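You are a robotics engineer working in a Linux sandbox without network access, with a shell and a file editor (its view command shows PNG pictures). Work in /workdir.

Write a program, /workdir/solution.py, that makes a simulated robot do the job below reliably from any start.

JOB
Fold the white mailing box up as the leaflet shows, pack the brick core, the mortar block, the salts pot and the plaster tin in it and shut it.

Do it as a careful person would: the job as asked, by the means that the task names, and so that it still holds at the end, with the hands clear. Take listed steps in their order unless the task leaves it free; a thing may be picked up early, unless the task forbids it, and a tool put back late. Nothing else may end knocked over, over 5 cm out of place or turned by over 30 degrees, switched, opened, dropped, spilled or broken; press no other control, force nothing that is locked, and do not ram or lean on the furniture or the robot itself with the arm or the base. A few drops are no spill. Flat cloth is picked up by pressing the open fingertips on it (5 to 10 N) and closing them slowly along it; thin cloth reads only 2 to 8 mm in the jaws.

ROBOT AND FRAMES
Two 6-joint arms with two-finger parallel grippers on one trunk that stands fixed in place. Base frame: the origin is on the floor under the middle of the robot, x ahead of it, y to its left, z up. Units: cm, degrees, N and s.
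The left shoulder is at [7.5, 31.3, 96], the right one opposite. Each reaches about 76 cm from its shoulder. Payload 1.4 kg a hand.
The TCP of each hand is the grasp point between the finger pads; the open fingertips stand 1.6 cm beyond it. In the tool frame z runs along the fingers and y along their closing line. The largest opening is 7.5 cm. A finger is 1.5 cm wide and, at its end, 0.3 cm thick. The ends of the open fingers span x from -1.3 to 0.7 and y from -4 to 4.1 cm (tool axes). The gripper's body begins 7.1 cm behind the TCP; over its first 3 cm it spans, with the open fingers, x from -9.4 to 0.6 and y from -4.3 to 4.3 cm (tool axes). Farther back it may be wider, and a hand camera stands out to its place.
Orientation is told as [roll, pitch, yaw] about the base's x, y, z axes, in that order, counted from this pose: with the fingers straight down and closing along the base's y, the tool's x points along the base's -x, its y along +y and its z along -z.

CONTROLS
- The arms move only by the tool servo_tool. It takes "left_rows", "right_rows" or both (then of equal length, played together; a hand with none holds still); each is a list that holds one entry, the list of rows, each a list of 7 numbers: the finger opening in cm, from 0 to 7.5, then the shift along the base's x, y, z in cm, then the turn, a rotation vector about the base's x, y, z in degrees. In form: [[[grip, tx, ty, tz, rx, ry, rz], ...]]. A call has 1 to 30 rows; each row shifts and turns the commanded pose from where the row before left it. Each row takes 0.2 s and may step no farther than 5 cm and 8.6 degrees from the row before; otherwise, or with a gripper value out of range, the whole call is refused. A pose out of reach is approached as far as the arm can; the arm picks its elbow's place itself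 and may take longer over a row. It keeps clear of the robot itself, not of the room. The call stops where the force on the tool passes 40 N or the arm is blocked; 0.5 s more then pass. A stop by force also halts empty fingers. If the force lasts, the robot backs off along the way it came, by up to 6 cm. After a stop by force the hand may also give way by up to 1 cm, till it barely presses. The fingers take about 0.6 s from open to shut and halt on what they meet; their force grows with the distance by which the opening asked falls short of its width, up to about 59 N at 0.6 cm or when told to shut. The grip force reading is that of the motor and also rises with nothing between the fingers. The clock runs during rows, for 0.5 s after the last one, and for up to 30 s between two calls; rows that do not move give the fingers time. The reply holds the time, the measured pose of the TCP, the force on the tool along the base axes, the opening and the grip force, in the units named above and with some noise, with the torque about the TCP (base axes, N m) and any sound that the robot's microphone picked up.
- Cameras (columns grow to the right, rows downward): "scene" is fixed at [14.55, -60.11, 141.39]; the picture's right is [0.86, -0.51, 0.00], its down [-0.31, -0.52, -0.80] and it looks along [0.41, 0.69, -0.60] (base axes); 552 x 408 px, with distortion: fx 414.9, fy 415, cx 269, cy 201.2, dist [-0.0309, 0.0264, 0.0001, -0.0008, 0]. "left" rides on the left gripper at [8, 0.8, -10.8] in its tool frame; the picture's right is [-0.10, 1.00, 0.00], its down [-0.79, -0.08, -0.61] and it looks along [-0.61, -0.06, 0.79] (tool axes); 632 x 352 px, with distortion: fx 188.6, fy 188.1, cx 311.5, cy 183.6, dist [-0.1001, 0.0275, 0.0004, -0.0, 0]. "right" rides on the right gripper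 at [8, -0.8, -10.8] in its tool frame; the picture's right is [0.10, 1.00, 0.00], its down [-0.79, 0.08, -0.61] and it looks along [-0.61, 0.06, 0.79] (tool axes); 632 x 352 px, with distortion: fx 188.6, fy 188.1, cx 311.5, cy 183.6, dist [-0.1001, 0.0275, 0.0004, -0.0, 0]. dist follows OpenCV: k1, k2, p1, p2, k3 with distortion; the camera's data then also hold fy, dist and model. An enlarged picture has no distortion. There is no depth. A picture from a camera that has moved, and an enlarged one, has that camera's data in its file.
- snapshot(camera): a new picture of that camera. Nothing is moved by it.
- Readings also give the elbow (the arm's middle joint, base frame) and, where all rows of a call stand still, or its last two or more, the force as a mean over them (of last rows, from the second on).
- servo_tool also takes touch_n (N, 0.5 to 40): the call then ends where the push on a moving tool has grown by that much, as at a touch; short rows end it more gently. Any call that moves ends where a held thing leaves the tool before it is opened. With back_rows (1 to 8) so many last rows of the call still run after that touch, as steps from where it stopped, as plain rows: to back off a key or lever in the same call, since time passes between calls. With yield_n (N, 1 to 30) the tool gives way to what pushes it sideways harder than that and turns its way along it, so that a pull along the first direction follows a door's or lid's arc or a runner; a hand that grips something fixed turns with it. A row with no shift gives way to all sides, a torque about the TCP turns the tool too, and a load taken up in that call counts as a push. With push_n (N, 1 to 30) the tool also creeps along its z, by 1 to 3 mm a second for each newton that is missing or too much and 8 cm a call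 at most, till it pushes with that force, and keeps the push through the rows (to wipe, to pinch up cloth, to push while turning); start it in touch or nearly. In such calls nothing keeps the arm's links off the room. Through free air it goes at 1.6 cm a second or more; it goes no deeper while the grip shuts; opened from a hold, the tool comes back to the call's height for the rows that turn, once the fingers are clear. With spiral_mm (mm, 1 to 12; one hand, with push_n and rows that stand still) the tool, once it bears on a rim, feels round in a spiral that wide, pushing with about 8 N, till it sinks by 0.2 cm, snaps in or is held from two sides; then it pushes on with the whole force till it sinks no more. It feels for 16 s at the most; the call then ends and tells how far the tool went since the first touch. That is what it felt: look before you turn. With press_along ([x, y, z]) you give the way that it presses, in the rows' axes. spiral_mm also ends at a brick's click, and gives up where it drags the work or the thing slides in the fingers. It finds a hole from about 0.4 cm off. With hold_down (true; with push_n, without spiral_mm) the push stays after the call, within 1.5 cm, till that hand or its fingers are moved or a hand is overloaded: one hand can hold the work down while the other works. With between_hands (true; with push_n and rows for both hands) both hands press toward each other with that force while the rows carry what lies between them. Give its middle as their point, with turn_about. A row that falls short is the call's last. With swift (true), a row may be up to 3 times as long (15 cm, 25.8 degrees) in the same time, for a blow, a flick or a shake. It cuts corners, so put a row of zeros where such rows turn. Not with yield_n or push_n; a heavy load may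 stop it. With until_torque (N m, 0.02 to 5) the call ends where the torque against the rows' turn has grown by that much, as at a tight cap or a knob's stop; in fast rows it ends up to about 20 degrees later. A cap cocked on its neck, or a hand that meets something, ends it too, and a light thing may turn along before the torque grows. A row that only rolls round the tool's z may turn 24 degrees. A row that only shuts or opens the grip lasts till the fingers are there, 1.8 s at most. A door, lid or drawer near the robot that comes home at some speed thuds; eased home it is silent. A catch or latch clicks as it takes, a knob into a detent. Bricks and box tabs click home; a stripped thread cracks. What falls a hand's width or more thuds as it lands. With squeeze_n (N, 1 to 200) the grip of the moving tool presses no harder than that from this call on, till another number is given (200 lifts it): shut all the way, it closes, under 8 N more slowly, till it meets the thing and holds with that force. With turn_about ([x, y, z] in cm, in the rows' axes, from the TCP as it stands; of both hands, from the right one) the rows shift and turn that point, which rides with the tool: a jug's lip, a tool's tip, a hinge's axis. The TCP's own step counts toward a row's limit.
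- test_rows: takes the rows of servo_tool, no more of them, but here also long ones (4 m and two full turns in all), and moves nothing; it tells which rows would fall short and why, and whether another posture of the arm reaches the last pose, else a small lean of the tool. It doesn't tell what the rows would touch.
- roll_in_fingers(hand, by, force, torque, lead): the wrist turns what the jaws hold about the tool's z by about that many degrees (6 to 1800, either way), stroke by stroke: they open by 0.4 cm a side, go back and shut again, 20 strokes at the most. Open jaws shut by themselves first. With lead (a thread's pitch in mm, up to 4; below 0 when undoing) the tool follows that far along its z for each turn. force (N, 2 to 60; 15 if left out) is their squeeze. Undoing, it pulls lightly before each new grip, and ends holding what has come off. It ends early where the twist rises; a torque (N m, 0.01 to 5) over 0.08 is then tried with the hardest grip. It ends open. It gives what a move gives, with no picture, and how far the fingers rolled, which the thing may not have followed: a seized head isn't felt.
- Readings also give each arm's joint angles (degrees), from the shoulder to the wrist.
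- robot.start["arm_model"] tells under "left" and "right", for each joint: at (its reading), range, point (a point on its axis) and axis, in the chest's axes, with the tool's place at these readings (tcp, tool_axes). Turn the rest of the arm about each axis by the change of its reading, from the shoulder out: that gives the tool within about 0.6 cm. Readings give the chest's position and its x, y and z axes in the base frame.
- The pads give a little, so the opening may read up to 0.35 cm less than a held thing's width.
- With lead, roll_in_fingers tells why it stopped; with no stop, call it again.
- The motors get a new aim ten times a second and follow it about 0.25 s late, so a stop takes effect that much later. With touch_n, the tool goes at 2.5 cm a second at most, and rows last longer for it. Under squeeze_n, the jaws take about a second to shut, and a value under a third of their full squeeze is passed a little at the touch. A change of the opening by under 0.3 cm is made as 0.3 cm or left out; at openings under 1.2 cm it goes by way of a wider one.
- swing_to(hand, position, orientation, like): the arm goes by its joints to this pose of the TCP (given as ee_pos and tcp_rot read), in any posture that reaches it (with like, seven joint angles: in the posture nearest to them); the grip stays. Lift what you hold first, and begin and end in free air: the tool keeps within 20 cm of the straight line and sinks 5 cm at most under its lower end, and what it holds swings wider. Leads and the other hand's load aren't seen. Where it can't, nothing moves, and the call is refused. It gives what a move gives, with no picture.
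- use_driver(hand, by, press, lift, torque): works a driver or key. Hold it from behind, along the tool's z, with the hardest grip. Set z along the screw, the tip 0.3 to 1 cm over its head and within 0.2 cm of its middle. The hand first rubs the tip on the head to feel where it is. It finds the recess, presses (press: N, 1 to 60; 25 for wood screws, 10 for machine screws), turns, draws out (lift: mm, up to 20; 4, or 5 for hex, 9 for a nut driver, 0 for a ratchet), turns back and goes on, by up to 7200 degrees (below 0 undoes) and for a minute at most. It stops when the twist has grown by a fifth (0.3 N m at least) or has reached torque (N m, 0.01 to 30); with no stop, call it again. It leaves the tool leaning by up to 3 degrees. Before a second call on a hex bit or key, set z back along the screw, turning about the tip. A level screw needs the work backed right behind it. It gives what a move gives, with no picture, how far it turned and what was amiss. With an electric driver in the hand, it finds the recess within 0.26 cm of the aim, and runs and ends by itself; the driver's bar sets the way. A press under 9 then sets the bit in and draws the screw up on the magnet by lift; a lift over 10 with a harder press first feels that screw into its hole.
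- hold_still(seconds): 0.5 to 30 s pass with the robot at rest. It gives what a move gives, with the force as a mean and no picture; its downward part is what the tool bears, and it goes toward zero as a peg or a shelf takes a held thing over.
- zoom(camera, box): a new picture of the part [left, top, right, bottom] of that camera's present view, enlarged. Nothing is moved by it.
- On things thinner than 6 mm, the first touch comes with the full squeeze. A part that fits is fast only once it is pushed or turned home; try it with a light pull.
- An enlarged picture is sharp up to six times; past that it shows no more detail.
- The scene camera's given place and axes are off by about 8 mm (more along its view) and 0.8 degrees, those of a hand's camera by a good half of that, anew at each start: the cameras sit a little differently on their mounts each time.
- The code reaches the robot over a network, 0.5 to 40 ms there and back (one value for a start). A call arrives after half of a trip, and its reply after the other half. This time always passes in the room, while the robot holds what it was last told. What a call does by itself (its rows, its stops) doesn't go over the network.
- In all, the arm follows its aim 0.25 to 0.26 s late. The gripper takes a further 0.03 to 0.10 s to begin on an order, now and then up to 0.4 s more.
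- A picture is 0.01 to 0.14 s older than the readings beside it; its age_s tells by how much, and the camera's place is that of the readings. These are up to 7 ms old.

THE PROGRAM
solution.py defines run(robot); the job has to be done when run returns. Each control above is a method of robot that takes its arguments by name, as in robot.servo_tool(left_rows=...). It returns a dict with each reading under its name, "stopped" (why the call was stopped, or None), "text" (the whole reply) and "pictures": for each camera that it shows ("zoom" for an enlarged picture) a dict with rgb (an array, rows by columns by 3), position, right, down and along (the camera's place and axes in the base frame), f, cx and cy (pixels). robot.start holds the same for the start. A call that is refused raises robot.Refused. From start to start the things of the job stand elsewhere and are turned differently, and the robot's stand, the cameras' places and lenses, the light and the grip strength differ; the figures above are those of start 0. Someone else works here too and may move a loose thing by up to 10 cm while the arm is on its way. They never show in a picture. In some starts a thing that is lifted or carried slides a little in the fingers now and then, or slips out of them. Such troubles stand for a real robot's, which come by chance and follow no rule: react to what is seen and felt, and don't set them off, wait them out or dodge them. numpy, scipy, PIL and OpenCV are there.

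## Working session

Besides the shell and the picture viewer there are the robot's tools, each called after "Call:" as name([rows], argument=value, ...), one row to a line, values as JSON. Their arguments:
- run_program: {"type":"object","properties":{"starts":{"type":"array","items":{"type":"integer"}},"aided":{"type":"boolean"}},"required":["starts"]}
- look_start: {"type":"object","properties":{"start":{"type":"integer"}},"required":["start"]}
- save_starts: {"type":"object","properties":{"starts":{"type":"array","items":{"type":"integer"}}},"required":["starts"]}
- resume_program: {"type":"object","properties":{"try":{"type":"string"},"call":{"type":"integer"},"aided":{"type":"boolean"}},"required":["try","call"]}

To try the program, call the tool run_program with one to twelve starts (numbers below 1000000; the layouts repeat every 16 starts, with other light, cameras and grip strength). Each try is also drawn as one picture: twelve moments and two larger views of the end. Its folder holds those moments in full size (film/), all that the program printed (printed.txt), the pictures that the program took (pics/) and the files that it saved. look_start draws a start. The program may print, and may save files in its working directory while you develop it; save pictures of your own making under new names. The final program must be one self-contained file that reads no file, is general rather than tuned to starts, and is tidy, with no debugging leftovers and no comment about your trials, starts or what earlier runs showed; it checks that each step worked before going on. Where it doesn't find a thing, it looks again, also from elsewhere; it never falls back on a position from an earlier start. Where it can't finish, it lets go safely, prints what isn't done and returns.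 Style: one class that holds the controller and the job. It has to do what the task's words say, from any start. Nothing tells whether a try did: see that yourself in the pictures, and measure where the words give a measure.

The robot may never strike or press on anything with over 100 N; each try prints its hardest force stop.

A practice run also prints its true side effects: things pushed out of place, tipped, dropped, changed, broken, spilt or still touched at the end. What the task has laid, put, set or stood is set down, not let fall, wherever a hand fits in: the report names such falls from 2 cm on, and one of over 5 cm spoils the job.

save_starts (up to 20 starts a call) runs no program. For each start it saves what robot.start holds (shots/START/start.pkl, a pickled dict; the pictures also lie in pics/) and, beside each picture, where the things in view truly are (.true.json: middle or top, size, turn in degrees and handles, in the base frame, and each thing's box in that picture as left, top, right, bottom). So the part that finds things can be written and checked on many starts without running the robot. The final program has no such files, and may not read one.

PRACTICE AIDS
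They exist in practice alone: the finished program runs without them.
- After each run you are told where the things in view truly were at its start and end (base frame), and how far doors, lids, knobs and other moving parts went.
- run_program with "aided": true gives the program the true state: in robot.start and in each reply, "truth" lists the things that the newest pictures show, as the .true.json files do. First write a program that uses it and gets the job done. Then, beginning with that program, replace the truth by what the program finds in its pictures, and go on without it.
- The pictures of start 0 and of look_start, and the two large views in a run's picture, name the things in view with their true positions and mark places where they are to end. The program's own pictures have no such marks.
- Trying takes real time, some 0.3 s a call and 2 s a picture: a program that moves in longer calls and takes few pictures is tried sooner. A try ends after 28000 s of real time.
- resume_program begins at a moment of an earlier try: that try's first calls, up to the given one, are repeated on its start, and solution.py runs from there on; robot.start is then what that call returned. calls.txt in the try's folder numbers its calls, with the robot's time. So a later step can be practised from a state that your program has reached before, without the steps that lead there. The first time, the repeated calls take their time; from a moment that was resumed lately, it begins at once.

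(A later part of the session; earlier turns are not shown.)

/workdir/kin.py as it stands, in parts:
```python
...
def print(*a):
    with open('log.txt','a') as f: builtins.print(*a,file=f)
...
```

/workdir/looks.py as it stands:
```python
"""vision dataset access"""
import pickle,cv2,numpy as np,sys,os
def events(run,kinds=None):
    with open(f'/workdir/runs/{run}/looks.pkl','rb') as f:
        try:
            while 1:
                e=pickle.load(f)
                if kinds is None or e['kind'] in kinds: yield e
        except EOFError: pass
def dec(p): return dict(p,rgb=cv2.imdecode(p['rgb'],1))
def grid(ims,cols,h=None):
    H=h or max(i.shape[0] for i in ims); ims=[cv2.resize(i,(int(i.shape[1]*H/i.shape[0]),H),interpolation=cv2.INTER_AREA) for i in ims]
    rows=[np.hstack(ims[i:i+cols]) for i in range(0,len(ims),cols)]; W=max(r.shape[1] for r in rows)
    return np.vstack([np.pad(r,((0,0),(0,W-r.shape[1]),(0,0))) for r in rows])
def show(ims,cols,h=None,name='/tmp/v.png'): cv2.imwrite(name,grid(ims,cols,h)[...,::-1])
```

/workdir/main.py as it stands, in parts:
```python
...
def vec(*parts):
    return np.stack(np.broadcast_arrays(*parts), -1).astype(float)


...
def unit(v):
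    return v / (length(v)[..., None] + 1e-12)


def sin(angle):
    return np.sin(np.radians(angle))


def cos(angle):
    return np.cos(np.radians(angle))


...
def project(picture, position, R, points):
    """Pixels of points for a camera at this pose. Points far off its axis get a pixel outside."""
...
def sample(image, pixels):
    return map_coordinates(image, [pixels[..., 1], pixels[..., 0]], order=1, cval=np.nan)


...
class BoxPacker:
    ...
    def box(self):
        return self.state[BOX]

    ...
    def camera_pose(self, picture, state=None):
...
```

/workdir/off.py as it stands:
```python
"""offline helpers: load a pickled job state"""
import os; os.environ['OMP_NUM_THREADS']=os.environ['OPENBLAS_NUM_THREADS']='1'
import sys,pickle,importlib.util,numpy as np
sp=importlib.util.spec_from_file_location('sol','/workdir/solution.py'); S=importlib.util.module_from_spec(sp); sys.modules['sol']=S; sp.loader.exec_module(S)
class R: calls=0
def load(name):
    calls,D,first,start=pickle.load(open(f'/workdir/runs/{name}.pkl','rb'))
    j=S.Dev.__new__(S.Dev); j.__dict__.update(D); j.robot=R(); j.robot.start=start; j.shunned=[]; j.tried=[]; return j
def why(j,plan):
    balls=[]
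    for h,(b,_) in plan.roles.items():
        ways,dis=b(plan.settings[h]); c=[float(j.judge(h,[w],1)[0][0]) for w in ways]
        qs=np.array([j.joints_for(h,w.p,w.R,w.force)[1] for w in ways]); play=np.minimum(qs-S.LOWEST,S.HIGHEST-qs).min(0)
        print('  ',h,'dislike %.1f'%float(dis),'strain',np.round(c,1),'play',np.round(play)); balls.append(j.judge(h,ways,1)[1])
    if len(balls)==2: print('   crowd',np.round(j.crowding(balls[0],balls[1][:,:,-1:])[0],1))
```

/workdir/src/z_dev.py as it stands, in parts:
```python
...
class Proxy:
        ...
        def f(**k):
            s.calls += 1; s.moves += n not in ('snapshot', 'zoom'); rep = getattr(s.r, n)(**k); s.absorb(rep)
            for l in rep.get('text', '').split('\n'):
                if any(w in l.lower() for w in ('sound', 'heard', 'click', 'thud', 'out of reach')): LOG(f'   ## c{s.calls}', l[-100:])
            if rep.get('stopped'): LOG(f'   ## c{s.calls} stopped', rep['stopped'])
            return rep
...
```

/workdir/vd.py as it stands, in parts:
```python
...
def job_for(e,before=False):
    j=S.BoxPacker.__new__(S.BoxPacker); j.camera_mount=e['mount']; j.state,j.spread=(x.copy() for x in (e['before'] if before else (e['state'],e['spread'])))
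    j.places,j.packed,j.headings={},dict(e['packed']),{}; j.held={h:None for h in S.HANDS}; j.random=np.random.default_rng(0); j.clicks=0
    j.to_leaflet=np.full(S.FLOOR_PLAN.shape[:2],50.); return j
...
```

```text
truly, at the end (base frame, cm): white mailing box middle [39.1, 1.2, 74.1], turned -4.0 degrees; brick core middle [49.7, 40.2, 75.4], turned -180.0 degrees; white mailing box inside top [39.1, 1.4, 74.3], turned -4.0 degrees; mortar block middle [50.3, 50.4, 75.4], turned 10.0 degrees; salts pot middle [42.3, -36.2, 75.5], turned -155.0 degrees; plaster tin middle [35.8, -25.7, 75.3], turned 140.0 degrees; white mailing box lid flap middle [41.2, 30.9, 74.1], turned to 0.0 degrees (shut 90.0, open 0.0); white mailing box left lid wing middle [28.8, 22.6, 74.1], turned to 0.0 degrees (shut 90.0, open 0.0); white mailing box lid middle [40.5, 21.5, 74.1], turned to 0.0 degrees (shut 90.0, open 0.0); white mailing box left back ear middle [26.9, 12.3, 74.1], turned to 0.0 degrees (shut 90.0, open 0.0); white mailing box back wall middle [39.8, 11.6, 74.1], turned to -0.0 degrees (shut 90.0, open 0.0); white mailing box right lid wing middle [52.3, 21.0, 74.1], turned to 0.0 degrees (shut 90.0, open 0.0); white mailing box left side middle [26.2, 2.1, 74.1], turned to 0.0 degrees (shut 90.0, open 0.0)
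truly, parts that move: white mailing box wall top turns from 90 (shut) to 0 (open) degrees: -0 at the start, -0 to -0 on the way, -0 at the end; white mailing box left front ear turns from 90 (shut) to 0 (open) degrees: -0 at the start, -0 to -0 on the way, -0 at the end; white mailing box front wall turns from 90 (shut) to 0 (open) degrees: -0 at the start, -0 to -0 on the way, -0 at the end; white mailing box inner wall turns from 90 (shut) to 0 (open) degrees: -0 at the start, -0 to -0 on the way, -0 at the end; white mailing box left side turns from 90 (shut) to 0 (open) degrees: 0 at the start, 0 to 0 on the way, 0 at the end; white mailing box right front ear turns from 90 (shut) to 0 (open) degrees: -0 at the start, -0 to -0 on the way, -0 at the end; white mailing box right side turns from 90 (shut) to 0 (open) degrees: 0 at the start, 0 to 0 on the way, 0 at the end; white mailing box left back ear turns from 90 (shut) to 0 (open) degrees: 0 at the start, 0 to 0 on the way, 0 at the end

start 73: the program ran to its end; ended at 62 s after 35 calls; force stops 0; side effects: none; picture: runs/067_start73/film.png
truly, at the start (base frame, cm): white mailing box middle [34.8, -6.1, 74.1], turned 35.0 degrees; brick core middle [30.9, 33.1, 75.4], turned 28.0 degrees; white mailing box inside top [34.7, -6.0, 74.3], turned 35.0 degrees; mortar block middle [54.2, 32.6, 75.4], turned -105.0 degrees; salts pot middle [44.9, -38.0, 75.5], turned 83.0 degrees; plaster tin middle [28.2, -36.4, 75.3], turned 119.0 degrees; white mailing box left side middle [24.2, -13.5, 74.1], turned to 0.0 degrees (shut 90.0, open 0.0); white mailing box left front ear middle [30.1, -21.9, 74.1], turned to -0.0 degrees (shut 90.0, open 0.0); white mailing box front wall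 middle [40.7, -14.7, 74.1], turned to -0.0 degrees (shut 90.0, open 0.0); white mailing box lid middle [23.2, 10.5, 74.1], turned to -0.0 degrees (shut 90.0, open 0.0); white mailing box wall top middle [42.5, -17.2, 74.1], turned to -0.0 degrees (shut 90.0, open 0.0); white mailing box back wall middle [28.8, 2.4, 74.1], turned to -0.0 degrees (shut 90.0, open 0.0); white mailing box inner wall middle [44.2, -19.7, 74.1], turned to -0.0 degrees (shut 90.0, open 0.0); white mailing box left back ear middle [18.3, -5.1, 74.1], turned to 0.0 degrees (shut 90.0, open 0.0); white mailing box right lid wing middle [32.6, 17.6, 74.1], turned to 0.0 degrees (shut 90.0, open 0.0); white mailing box lid flap middle [17.8, 18.3, 74.1], turned to 0.0 degrees (shut 90.0, open 0.0)
truly, at the end (base frame, cm): white mailing box middle [34.8, -6.1, 74.1], turned 35.0 degrees; brick core middle [30.9, 33.1, 75.4], turned 28.0 degrees; white mailing box inside top [34.7, -6.0, 74.3], turned 35.0 degrees; mortar block middle [54.2, 32.6, 75.4], turned -105.0 degrees; salts pot middle [44.9, -38.0, 75.5], turned 83.0 degrees; plaster tin middle [28.2, -36.4, 75.3], turned 119.0 degrees; white mailing box left front ear middle [30.1, -21.9, 74.1], turned to -0.0 degrees (shut 90.0, open 0.0); white mailing box left side middle [24.2, -13.5, 74.1], turned to 0.0 degrees (shut 90.0, open 0.0); white mailing box inner wall middle [44.2, -19.7, 74.1], turned to -0.0 degrees (shut 90.0, open 0.0); white mailing box wall top middle [42.5, -17.2, 74.1], turned to -0.0 degrees (shut 90.0, open 0.0); white mailing box front wall middle [40.7, -14.7, 74.1], turned to -0.0 degrees (shut 90.0, open 0.0); white mailing box left back ear middle [18.3, -5.1, 74.1], turned to 0.0 degrees (shut 90.0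, open 0.0); white mailing box lid flap middle [17.8, 18.3, 74.1], turned to 0.0 degrees (shut 90.0, open 0.0)
truly, parts that move: white mailing box left side turns from 90 (shut) to 0 (open) degrees: 0 at the start, 0 to 0 on the way, 0 at the end; white mailing box left front ear turns from 90 (shut) to 0 (open) degrees: -0 at the start, -0 to -0 on the way, -0 at the end; white mailing box front wall turns from 90 (shut) to 0 (open) degrees: -0 at the start, -0 to -0 on the way, -0 at the end; white mailing box lid turns from 90 (shut) to 0 (open) degrees: -0 at the start, -0 to -0 on the way, -0 at the end; white mailing box wall top turns from 90 (shut) to 0 (open) degrees: -0 at the start, -0 to -0 on the way, -0 at the end; white mailing box back wall turns from 90 (shut) to 0 (open) degrees: -0 at the start, -0 to -0 on the way, -0 at the end; white mailing box inner wall turns from 90 (shut) to 0 (open) degrees: -0 at the start, -0 to -0 on the way, -0 at the end; white mailing box left back ear turns from 90 (shut) to 0 (open) degrees: 0 at the start, 0 to 0 on the way, 0 at the end

start 74: the program ran to its end; ended at 59 s after 36 calls; force stops 0; side effects: none; picture: runs/067_start74/film.png
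truly, at the start (base frame, cm): white mailing box middle [47.0, 10.7, 74.1], turned 148.0 degrees; brick core middle [31.4, 35.0, 75.4], turned -139.0 degrees; white mailing box inside top [47.0, 10.5, 74.3], turned 148.0 degrees; mortar block middle [43.9, 46.7, 75.4], turned -43.0 degrees; salts pot middle [47.5, -22.6, 75.5], turned -111.0 degrees; plaster tin middle [31.1, -33.2, 75.3], turned 142.0 degrees; white mailing box right side middle [36.1, 17.5, 74.1], turned to 0.0 degrees (shut 90.0, open 0.0); white mailing box right front ear middle [41.5, 26.2, 74.1], turned to -0.0 degrees (shut 90.0, open 0.0); white mailing box right back ear middle [30.7, 8.8, 74.1], turned to 0.0 degrees (shut 90.0, open 0.0); white mailing box front wall middle [52.6, 19.5, 74.1], turned to -0.0 degrees (shut 90.0, open 0.0); white mailing box wall top middle [54.2, 22.1, 74.1], turned to -0.0 degrees (shut 90.0, open 0.0); white mailing box inner wall middle [55.8, 24.7, 74.1], turned to -0.0 degrees (shut 90.0, open 0.0); white mailing box back wall middle [41.5, 1.8, 74.1], turned to -0.0 degrees (shut 90.0, open 0.0); white mailing box right lid wing middle [26.1, -0.6, 74.1], turned to 0.0 degrees (shut 90.0, open 0.0); white mailing box lid flap middle [31.3, -14.6, 74.1], turned to -0.0 degrees (shut 90.0, open 0.0); white mailing box lid middle [36.3, -6.6, 74.1], turned to 0.0 degrees (shut 90.0, open 0.0)
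truly, at the end (base frame, cm): white mailing box middle [47.0, 10.7, 74.1], turned 148.0 degrees; brick core middle [31.4, 35.0, 75.4], turned -139.0 degrees; white mailing box inside top [47.0, 10.5, 74.3], turned 148.0 degrees; mortar block middle [43.9, 46.7, 75.4], turned -43.0 degrees; salts pot middle [47.5, -22.6, 75.5], turned -111.0 degrees; plaster tin middle [31.1, -33.2, 75.3], turned 142.0 degrees; white mailing box right front ear middle [41.5, 26.2, 74.1], turned to -0.0 degrees (shut 90.0, open 0.0); white mailing box right side middle [36.1, 17.5, 74.1], turned to 0.0 degrees (shut 90.0, open 0.0); white mailing box right back ear middle [30.7, 8.8, 74.1], turned to 0.0 degrees (shut 90.0, open 0.0); white mailing box wall top middle [54.2, 22.1, 74.1], turned to -0.0 degrees (shut 90.0, open 0.0); white mailing box front wall middle [52.6, 19.5, 74.1], turned to -0.0 degrees (shut 90.0, open 0.0); white mailing box inner wall middle [55.8, 24.7, 74.1], turned to -0.0 degrees (shut 90.0, open 0.0)
truly, parts that move: white mailing box right side turns from 90 (shut) to 0 (open) degrees: 0 at the start, 0 to 0 on the way, 0 at the end; white mailing box right front ear turns from 90 (shut) to 0 (open) degrees: -0 at the start, -0 to -0 on the way, -0 at the end; white mailing box right back ear turns from 90 (shut) to 0 (open) degrees: 0 at the start, 0 to 0 on the way, 0 at the end; white mailing box front wall turns from 90 (shut) to 0 (open) degrees: -0 at the start, -0 to -0 on the way, -0 at the end; white mailing box wall top turns from 90 (shut) to 0 (open) degrees: -0 at the start, -0 to -0 on the way, -0 at the end; white mailing box inner wall turns from 90 (shut) to 0 (open) degrees: -0 at the start, -0 to -0 on the way, -0 at the end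; white mailing box back wall turns from 90 (shut) to 0 (open) degrees: -0 at the start, -0 to -0 on the way, -0 at the end; white mailing box right lid wing turns from 90 (shut) to 0 (open) degrees: 0 at the start, 0 to 0 on the way, 0 at the end

start 75: the program ran to its end; ended at 58 s after 35 calls; force stops 0; side effects: none; picture: runs/067_start75/film.png
truly, at the start (base frame, cm): white mailing box middle [44.8, 5.5, 74.1], turned -24.0 degrees; brick core middle [54.5, 42.9, 75.4], turned 170.0 degrees; white mailing box inside top [44.8, 5.7, 74.3], turned -24.0 degrees; mortar block middle [47.2, 49.0, 75.4], turned 3.0 degrees; salts pot middle [45.1, -22.5, 75.5], turned 48.0 degrees; plaster tin middle [33.0, -27.1, 75.3], turned -119.0 degrees; white mailing box inner wall middle [38.1, -9.7, 74.1], turned to -0.0 degrees (shut 90.0, open 0.0); white mailing box wall top middle [39.3, -6.9, 74.1], turned to -0.0 degrees (shut 90.0, open 0.0); white mailing box left lid wing middle [42.3, 29.2, 74.1], turned to 0.0 degrees (shut 90.0, open 0.0); white mailing box left back ear middle [37.1, 20.1, 74.1], turned to 0.0 degrees (shut 90.0, open 0.0); white mailing box front wall middle [40.6, -4.0, 74.1], turned to -0.0 degrees (shut 90.0, open 0.0); white mailing box left front ear middle [28.8, 1.3, 74.1], turned to -0.0 degrees (shut 90.0, open 0.0); white mailing box left side middle [32.9, 10.7, 74.1], turned to 0.0 degrees (shut 90.0, open 0.0); white mailing box lid middle [52.9, 24.1, 74.1], turned to 0.0 degrees (shut 90.0, open 0.0); white mailing box back wall middle [49.0, 15.0, 74.1], turned to -0.0 degrees (shut 90.0, open 0.0); white mailing box right front ear middle [52.4, -9.1, 74.1], turned to -0.0 degrees (shut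 90.0, open 0.0)
truly, at the end (base frame, cm): white mailing box middle [44.8, 5.5, 74.1], turned -24.0 degrees; brick core middle [54.5, 42.9, 75.4], turned 170.0 degrees; white mailing box inside top [44.8, 5.7, 74.3], turned -24.0 degrees; mortar block middle [47.2, 49.0, 75.4], turned 3.0 degrees; salts pot middle [45.1, -22.5, 75.5], turned 48.0 degrees; plaster tin middle [33.0, -27.1, 75.3], turned -119.0 degrees; white mailing box inner wall middle [38.1, -9.7, 74.1], turned to -0.0 degrees (shut 90.0, open 0.0); white mailing box wall top middle [39.3, -6.9, 74.1], turned to -0.0 degrees (shut 90.0, open 0.0); white mailing box front wall middle [40.6, -4.0, 74.1], turned to -0.0 degrees (shut 90.0, open 0.0)
truly, parts that move: white mailing box inner wall turns from 90 (shut) to 0 (open) degrees: -0 at the start, -0 to -0 on the way, -0 at the end; white mailing box wall top turns from 90 (shut) to 0 (open) degrees: -0 at the start, -0 to -0 on the way, -0 at the end; white mailing box left lid wing turns from 90 (shut) to 0 (open) degrees: 0 at the start, 0 to 0 on the way, 0 at the end; white mailing box left back ear turns from 90 (shut) to 0 (open) degrees: 0 at the start, 0 to 0 on the way, 0 at the end; white mailing box front wall turns from 90 (shut) to 0 (open) degrees: -0 at the start, -0 to -0 on the way, -0 at the end; white mailing box left front ear turns from 90 (shut) to 0 (open) degrees: -0 at the start, -0 to -0 on the way, -0 at the end; white mailing box left side turns from 90 (shut) to 0 (open) degrees: 0 at the start, 0 to 0 on the way, 0 at the end; white mailing box lid turns from 90 (shut) to 0 (open) degrees: 0 at the start, 0 to 0 on the way, 0 at the end

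start 78: the program ran to its end; ended at 56 s after 35 calls; force stops 0; side effects: none; picture: runs/067_start78/film.png
truly, at the start (base frame, cm): white mailing box middle [49.7, -4.2, 74.1], turned 22.0 degrees; brick core middle [44.8, 38.7, 75.4], turned 161.0 degrees; white mailing box inside top [49.6, -4.1, 74.3], turned 22.0 degrees; mortar block middle [35.7, 45.1, 75.4], turned 121.0 degrees; salts pot middle [47.5, -33.6, 75.5], turned -178.0 degrees; plaster tin middle [57.2, -36.7, 75.3], turned 135.0 degrees; white mailing box lid flap middle [38.5, 23.4, 74.1], turned to 0.0 degrees (shut 90.0, open 0.0); white mailing box lid middle [42.0, 14.6, 74.1], turned to 0.0 degrees (shut 90.0, open 0.0); white mailing box left lid wing middle [31.0, 10.5, 74.1], turned to 0.0 degrees (shut 90.0, open 0.0); white mailing box back wall middle [45.8, 5.4, 74.1], turned to -0.0 degrees (shut 90.0, open 0.0); white mailing box left back ear middle [33.9, 0.4, 74.1], turned to 0.0 degrees (shut 90.0, open 0.0); white mailing box right lid wing middle [52.8, 19.3, 74.1], turned to 0.0 degrees (shut 90.0, open 0.0); white mailing box left side middle [37.7, -9.1, 74.1], turned to 0.0 degrees (shut 90.0, open 0.0); white mailing box right back ear middle [57.8, 10.1, 74.1], turned to 0.0 degrees (shut 90.0, open 0.0); white mailing box left front ear middle [41.6, -18.6, 74.1], turned to -0.0 degrees (shut 90.0, open 0.0); white mailing box right side middle [61.7, 0.6, 74.1], turned to 0.0 degrees (shut 90.0, open 0.0)
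truly, at the end (base frame, cm): white mailing box middle [49.7, -4.2, 74.1], turned 22.0 degrees; brick core middle [44.8, 38.7, 75.4], turned 161.0 degrees; white mailing box inside top [49.6, -4.1, 74.3], turned 22.0 degrees; mortar block middle [35.7, 45.1, 75.4], turned 121.0 degrees; salts pot middle [47.5, -33.6, 75.5], turned -178.0 degrees; plaster tin middle [57.2, -36.7, 75.3], turned 135.0 degrees; white mailing box lid flap middle [38.5, 23.4, 74.1], turned to 0.0 degrees (shut 90.0, open 0.0); white mailing box lid middle [42.0, 14.6, 74.1], turned to 0.0 degrees (shut 90.0, open 0.0); white mailing box left lid wing middle [31.0, 10.5, 74.1], turned to 0.0 degrees (shut 90.0, open 0.0); white mailing box right lid wing middle [52.8, 19.3, 74.1], turned to 0.0 degrees (shut 90.0, open 0.0)
truly, parts that move: white mailing box lid flap turns from 90 (shut) to 0 (open) degrees: 0 at the start, 0 to 0 on the way, 0 at the end; white mailing box lid turns from 90 (shut) to 0 (open) degrees: 0 at the start, 0 to 0 on the way, 0 at the end; white mailing box left lid wing turns from 90 (shut) to 0 (open) degrees: 0 at the start, 0 to 0 on the way, 0 at the end; white mailing box back wall turns from 90 (shut) to 0 (open) degrees: -0 at the start, -0 to -0 on the way, -0 at the end; white mailing box left back ear turns from 90 (shut) to 0 (open) degrees: 0 at the start, 0 to 0 on the way, 0 at the end; white mailing box right lid wing turns from 90 (shut) to 0 (open) degrees: 0 at the start, 0 to 0 on the way, 0 at the end; white mailing box left side turns from 90 (shut) to 0 (open) degrees: 0 at the start, 0 to 0 on the way, 0 at the end; white mailing box right back ear turns from 90 (shut) to 0 (open) degrees: 0 at the start, 0 to 0 on the way, 0 at the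 end

start 79: the program ran to its end; ended at 57 s after 35 calls; force stops 0; side effects: none; picture: runs/067_start79/film.png
truly, at the start (base frame, cm): white mailing box middle [43.5, -9.1, 74.1], turned 31.0 degrees; brick core middle [47.5, 28.5, 75.4], turned 34.0 degrees; white mailing box inside top [43.4, -9.0, 74.3], turned 31.0 degrees; mortar block middle [30.1, 30.8, 75.4], turned 28.0 degrees; salts pot middle [37.7, -31.9, 75.5], turned 67.0 degrees; plaster tin middle [51.7, -36.9, 75.3], turned 79.0 degrees; white mailing box left front ear middle [37.7, -24.5, 74.1], turned to -0.0 degrees (shut 90.0, open 0.0); white mailing box left side middle [32.4, -15.7, 74.1], turned to 0.0 degrees (shut 90.0, open 0.0); white mailing box lid middle [33.1, 8.3, 74.1], turned to -0.0 degrees (shut 90.0, open 0.0); white mailing box lid flap middle [28.2, 16.4, 74.1], turned to 0.0 degrees (shut 90.0, open 0.0); white mailing box right lid wing middle [43.0, 14.7, 74.1], turned to 0.0 degrees (shut 90.0, open 0.0); white mailing box left lid wing middle [22.8, 2.6, 74.1], turned to 0.0 degrees (shut 90.0, open 0.0); white mailing box back wall middle [38.1, -0.2, 74.1], turned to -0.0 degrees (shut 90.0, open 0.0); white mailing box left back ear middle [27.2, -6.9, 74.1], turned to 0.0 degrees (shut 90.0, open 0.0); white mailing box front wall middle [48.8, -18.1, 74.1], turned to -0.0 degrees (shut 90.0, open 0.0); white mailing box wall top middle [50.4, -20.7, 74.1], turned to -0.0 degrees (shut 90.0, open 0.0)
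truly, at the end (base frame, cm): white mailing box middle [43.5, -9.1, 74.1], turned 31.0 degrees; brick core middle [47.5, 28.5, 75.4], turned 34.0 degrees; white mailing box inside top [43.4, -9.0, 74.3], turned 31.0 degrees; mortar block middle [30.1, 30.8, 75.4], turned 28.0 degrees; salts pot middle [37.7, -31.9, 75.5], turned 67.0 degrees; plaster tin middle [51.7, -36.9, 75.3], turned 79.0 degrees; white mailing box lid flap middle [28.2, 16.4, 74.1], turned to 0.0 degrees (shut 90.0, open 0.0); white mailing box right lid wing middle [43.0, 14.7, 74.1], turned to 0.0 degrees (shut 90.0, open 0.0); white mailing box lid middle [33.1, 8.3, 74.1], turned to -0.0 degrees (shut 90.0, open 0.0); white mailing box left lid wing middle [22.8, 2.6, 74.1], turned to 0.0 degrees (shut 90.0, open 0.0)
truly, parts that move: white mailing box left front ear turns from 90 (shut) to 0 (open) degrees: -0 at the start, -0 to -0 on the way, -0 at the end; white mailing box left side turns from 90 (shut) to 0 (open) degrees: 0 at the start, 0 to 0 on the way, 0 at the end; white mailing box lid turns from 90 (shut) to 0 (open) degrees: -0 at the start, -0 to -0 on the way, -0 at the end; white mailing box lid flap turns from 90 (shut) to 0 (open) degrees: 0 at the start, 0 to 0 on the way, 0 at the end; white mailing box right lid wing turns from 90 (shut) to 0 (open) degrees: 0 at the start, 0 to 0 on the way, 0 at the end; white mailing box left lid wing turns from 90 (shut) to 0 (open) degrees: 0 at the start, 0 to 0 on the way, 0 at the end; white mailing box back wall turns from 90 (shut) to 0 (open) degrees: -0 at the start, -0 to -0 on the way, -0 at the end; white mailing box left back ear turns from 90 (shut) to 0 (open) degrees: 0 at the start, 0 to 0 on the way, 0 at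 the end
```

```bash
cd /workdir
cat > /tmp/s.py <<'E'
from vd import *
import glob
ims=[dec(next(events(r[5:],['things']))['pictures'][-1])['rgb'] for r in sorted(glob.glob('runs/067*'))]
show(ims,4,340)
print({k:v for k,v in next(events('067_start66',['things']))['truth'].items() if k not in S.PART})
E
python3 /tmp/s.py && grep -v '^   \.' runs/067_start66/log.txt | head; grep 'at=' runs/067_start66/log.txt
```

```text
{'white mailing box': {'name': 'white mailing box', 'centre': [35.9, -2.8, 74.2], 'size': [20.3, 15.3, 0.3], 'yaw': 28.0, 'tilt': 0, 'foot_top_z': [74.0, 74.3]}, 'brick core': {'name': 'brick core', 'centre': [35.5, 33.4, 75.4], 'size': [4.4, 4.4, 2.9], 'yaw': 151.0, 'tilt': 0, 'foot_top_z': [74.0, 76.9]}, 'inside': {'name': 'white mailing box inside', 'top': [35.8, -2.6, 74.3], 'size': [17.6, 11.6], 'yaw': 28.0}, 'mortar block': {'name': 'mortar block', 'centre': [44.8, 26.2, 75.4], 'size': [4.0, 4.0, 2.8], 'yaw': -169.0, 'tilt': 0, 'foot_top_z': [74.0, 76.8]}, 'salts pot': {'name': 'salts pot', 'centre': [28.4, -32.4, 75.5], 'size': [4.4, 4.4, 3.0], 'yaw': 156.0, 'tilt': 0, 'foot_top_z': [74.0, 77.0]}, 'plaster tin': {'name': 'plaster tin', 'centre': [46.7, -45.4, 75.3], 'size': [5.2, 5.2, 2.6], 'yaw': 50.0, 'tilt': 0, 'foot_top_z': [74.0, 76.6]}}
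== 0 call 0 t=0 cpu=0
== end call 36 t=60 cpu=3 at=35.9,-2.8,28/0
== end call 36 t=60 cpu=3 at=35.9,-2.8,28/0
```

View /tmp/v.png

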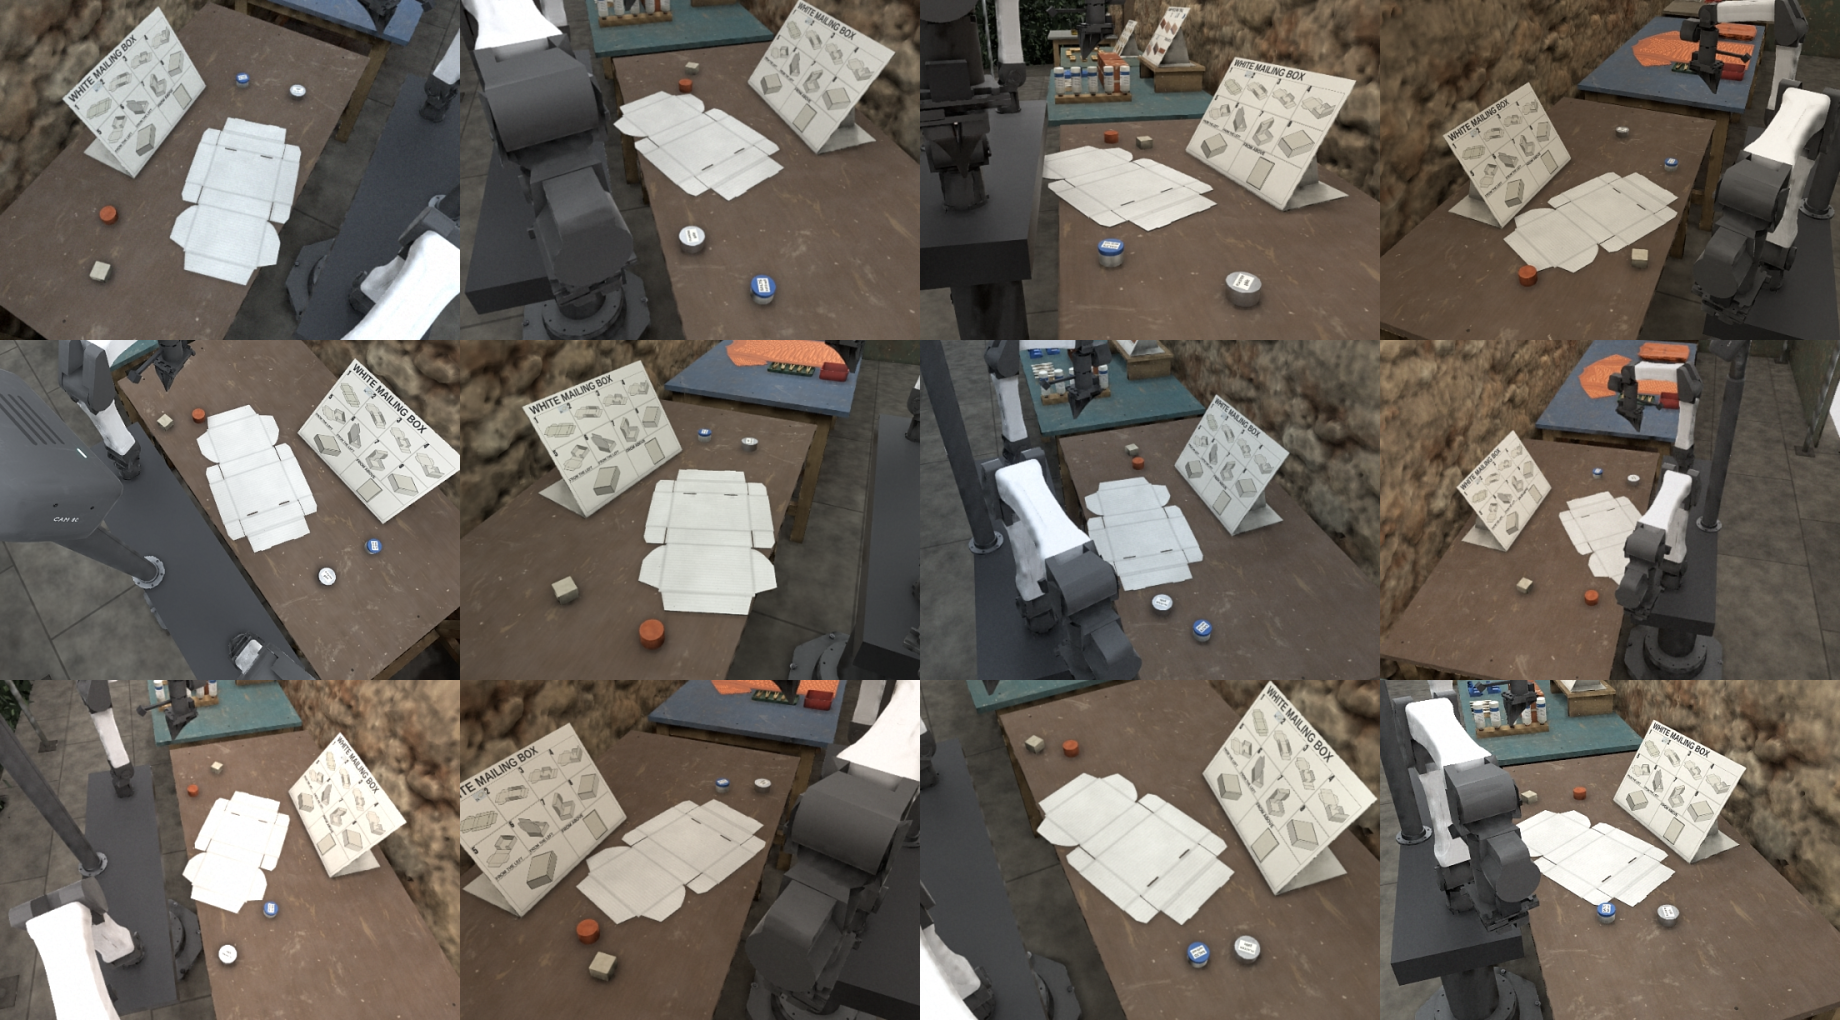

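```bash
cd /workdir && cp -r src src_067 && cat > /tmp/s.py <<'E'
from vd import *
import glob
for r in sorted(glob.glob('runs/067*')):
    e=next(events(r[5:],['things'])); j=job_for(e); p=dec(e['pictures'][-1]); eye,view=j.camera_pose(p)
    L=np.log(cv2.GaussianBlur(p['rgb'].astype(np.float32),(0,0),.8)+3); f=lambda P:np.stack([S.sample(L[...,c],S.project(p,eye,view,P)) for c in range(3)],-1)
    off=j.box[:3]-np.array(e['truth']['white mailing box']['centre']); out=[]
    for n in S.SIZES:
        c=np.array(e['truth'][n]['centre'])+off*(1,1,0); a=np.arange(0,360,15); ring=S.vec(S.cos(a),S.sin(a),0)
        tab=np.nanmedian(f(c*(1,1,0)+74*S.UP+7*ring),0); top=np.nanmedian(f(c+1.4*S.UP+1.5*ring),0)-tab
        d=S.unit((eye-c)*(1,1,0)); side=np.nanmedian(f(c-0.3*S.UP+2.1*ring[ring@d>.6]),0)-tab
        out.append(' '.join('%.2f,%.2f,%.2f'%(v.mean(),v[0]-v[2],v[0]-2*v[1]+v[2]) for v in (top,side)))
    print(r[-2:],np.round(eye),p['rgb'].shape[:2],' | '.join(out))
E
python3 /tmp/s.py
```

```text
64 [ 22.  62. 168.] (408, 552) 0.14,0.64,0.20 -0.63,0.65,0.20 | 0.71,-0.13,-0.09 -0.35,-0.08,-0.05 | 0.43,-0.61,0.05 0.11,-0.24,-0.04 | 0.87,-0.26,-0.03 -0.45,-0.11,-0.02
65 [ 17. -84. 138.] (408, 552) 0.03,0.58,0.16 -0.63,0.71,0.15 | 0.50,-0.11,-0.06 -0.23,-0.09,-0.07 | 0.30,-0.83,0.10 -0.16,-0.09,0.04 | 0.89,-0.33,-0.02 -0.27,-0.14,-0.02
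66 [ 23. -95. 115.] (408, 552) 0.05,0.51,0.14 -0.71,0.75,0.13 | 0.56,-0.12,-0.08 -0.30,-0.04,-0.13 | 0.40,-0.75,0.09 0.19,-0.22,-0.06 | 0.71,-0.31,-0.02 -0.20,-0.14,-0.00
67 [ 15. 106. 156.] (408, 552) 0.10,0.62,0.18 -0.68,0.75,0.14 | 0.73,-0.17,-0.07 -0.10,-0.12,-0.09 | 0.49,-0.59,0.02 0.14,-0.23,-0.05 | 0.61,-0.27,-0.02 -0.47,-0.07,0.02
68 [  7. -21. 179.] (408, 552) 0.10,0.60,0.18 -0.90,0.61,0.21 | 0.65,-0.14,-0.09 -0.21,-0.08,-0.07 | 0.46,-0.65,0.03 0.04,-0.45,-0.03 | 0.80,-0.28,-0.02 0.57,-0.29,-0.01
69 [ 27.  84. 135.] (408, 552) 0.14,0.62,0.18 -0.60,0.71,0.19 | 0.70,-0.14,-0.07 -0.17,-0.11,-0.10 | 0.34,-0.67,0.08 0.12,-0.21,-0.04 | 0.72,-0.27,-0.02 -0.29,-0.16,0.00
71 [  9. -94. 165.] (408, 552) 0.14,0.56,0.16 -0.72,0.70,0.23 | 0.59,-0.13,-0.08 -0.25,-0.08,-0.09 | 0.35,-0.80,0.06 0.04,-0.22,-0.04 | 0.90,-0.29,-0.03 -0.39,-0.12,0.00
73 [  6. 127. 191.] (408, 552) 0.11,0.59,0.16 -0.80,0.77,0.16 | 0.66,-0.17,-0.08 -0.36,-0.08,-0.15 | 0.39,-0.66,0.09 0.15,-0.23,-0.06 | 0.83,-0.29,-0.04 -0.19,-0.15,0.00
74 [ 26. -55. 165.] (408, 552) 0.04,0.53,0.14 -0.55,0.68,0.19 | 0.62,-0.16,-0.09 -0.07,-0.11,-0.09 | 0.43,-0.65,0.03 0.13,-0.34,-0.02 | 0.77,-0.35,-0.03 0.59,-0.33,-0.02
75 [ 16.  83. 142.] (408, 552) 0.11,0.65,0.20 -0.74,0.64,0.11 | 0.69,-0.15,-0.08 -0.49,0.01,0.01 | 0.39,-0.61,0.11 0.11,-0.19,-0.00 | 0.86,-0.27,-0.03 -0.36,-0.05,-0.02
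78 [ 21. -65. 161.] (408, 552) 0.11,0.59,0.19 -0.72,0.73,0.13 | 0.63,-0.14,-0.08 -0.06,-0.10,-0.09 | 0.46,-0.71,0.05 0.16,-0.27,-0.03 | 0.87,-0.29,-0.04 -0.20,-0.17,-0.01
79 [  12. -108.  152.] (408, 552) 0.10,0.52,0.18 -0.72,0.68,0.21 | 0.63,-0.14,-0.08 -0.09,-0.10,-0.10 | 0.37,-0.71,0.07 -0.04,-0.23,-0.05 | 0.73,-0.29,-0.00 -0.22,-0.16,-0.00
```

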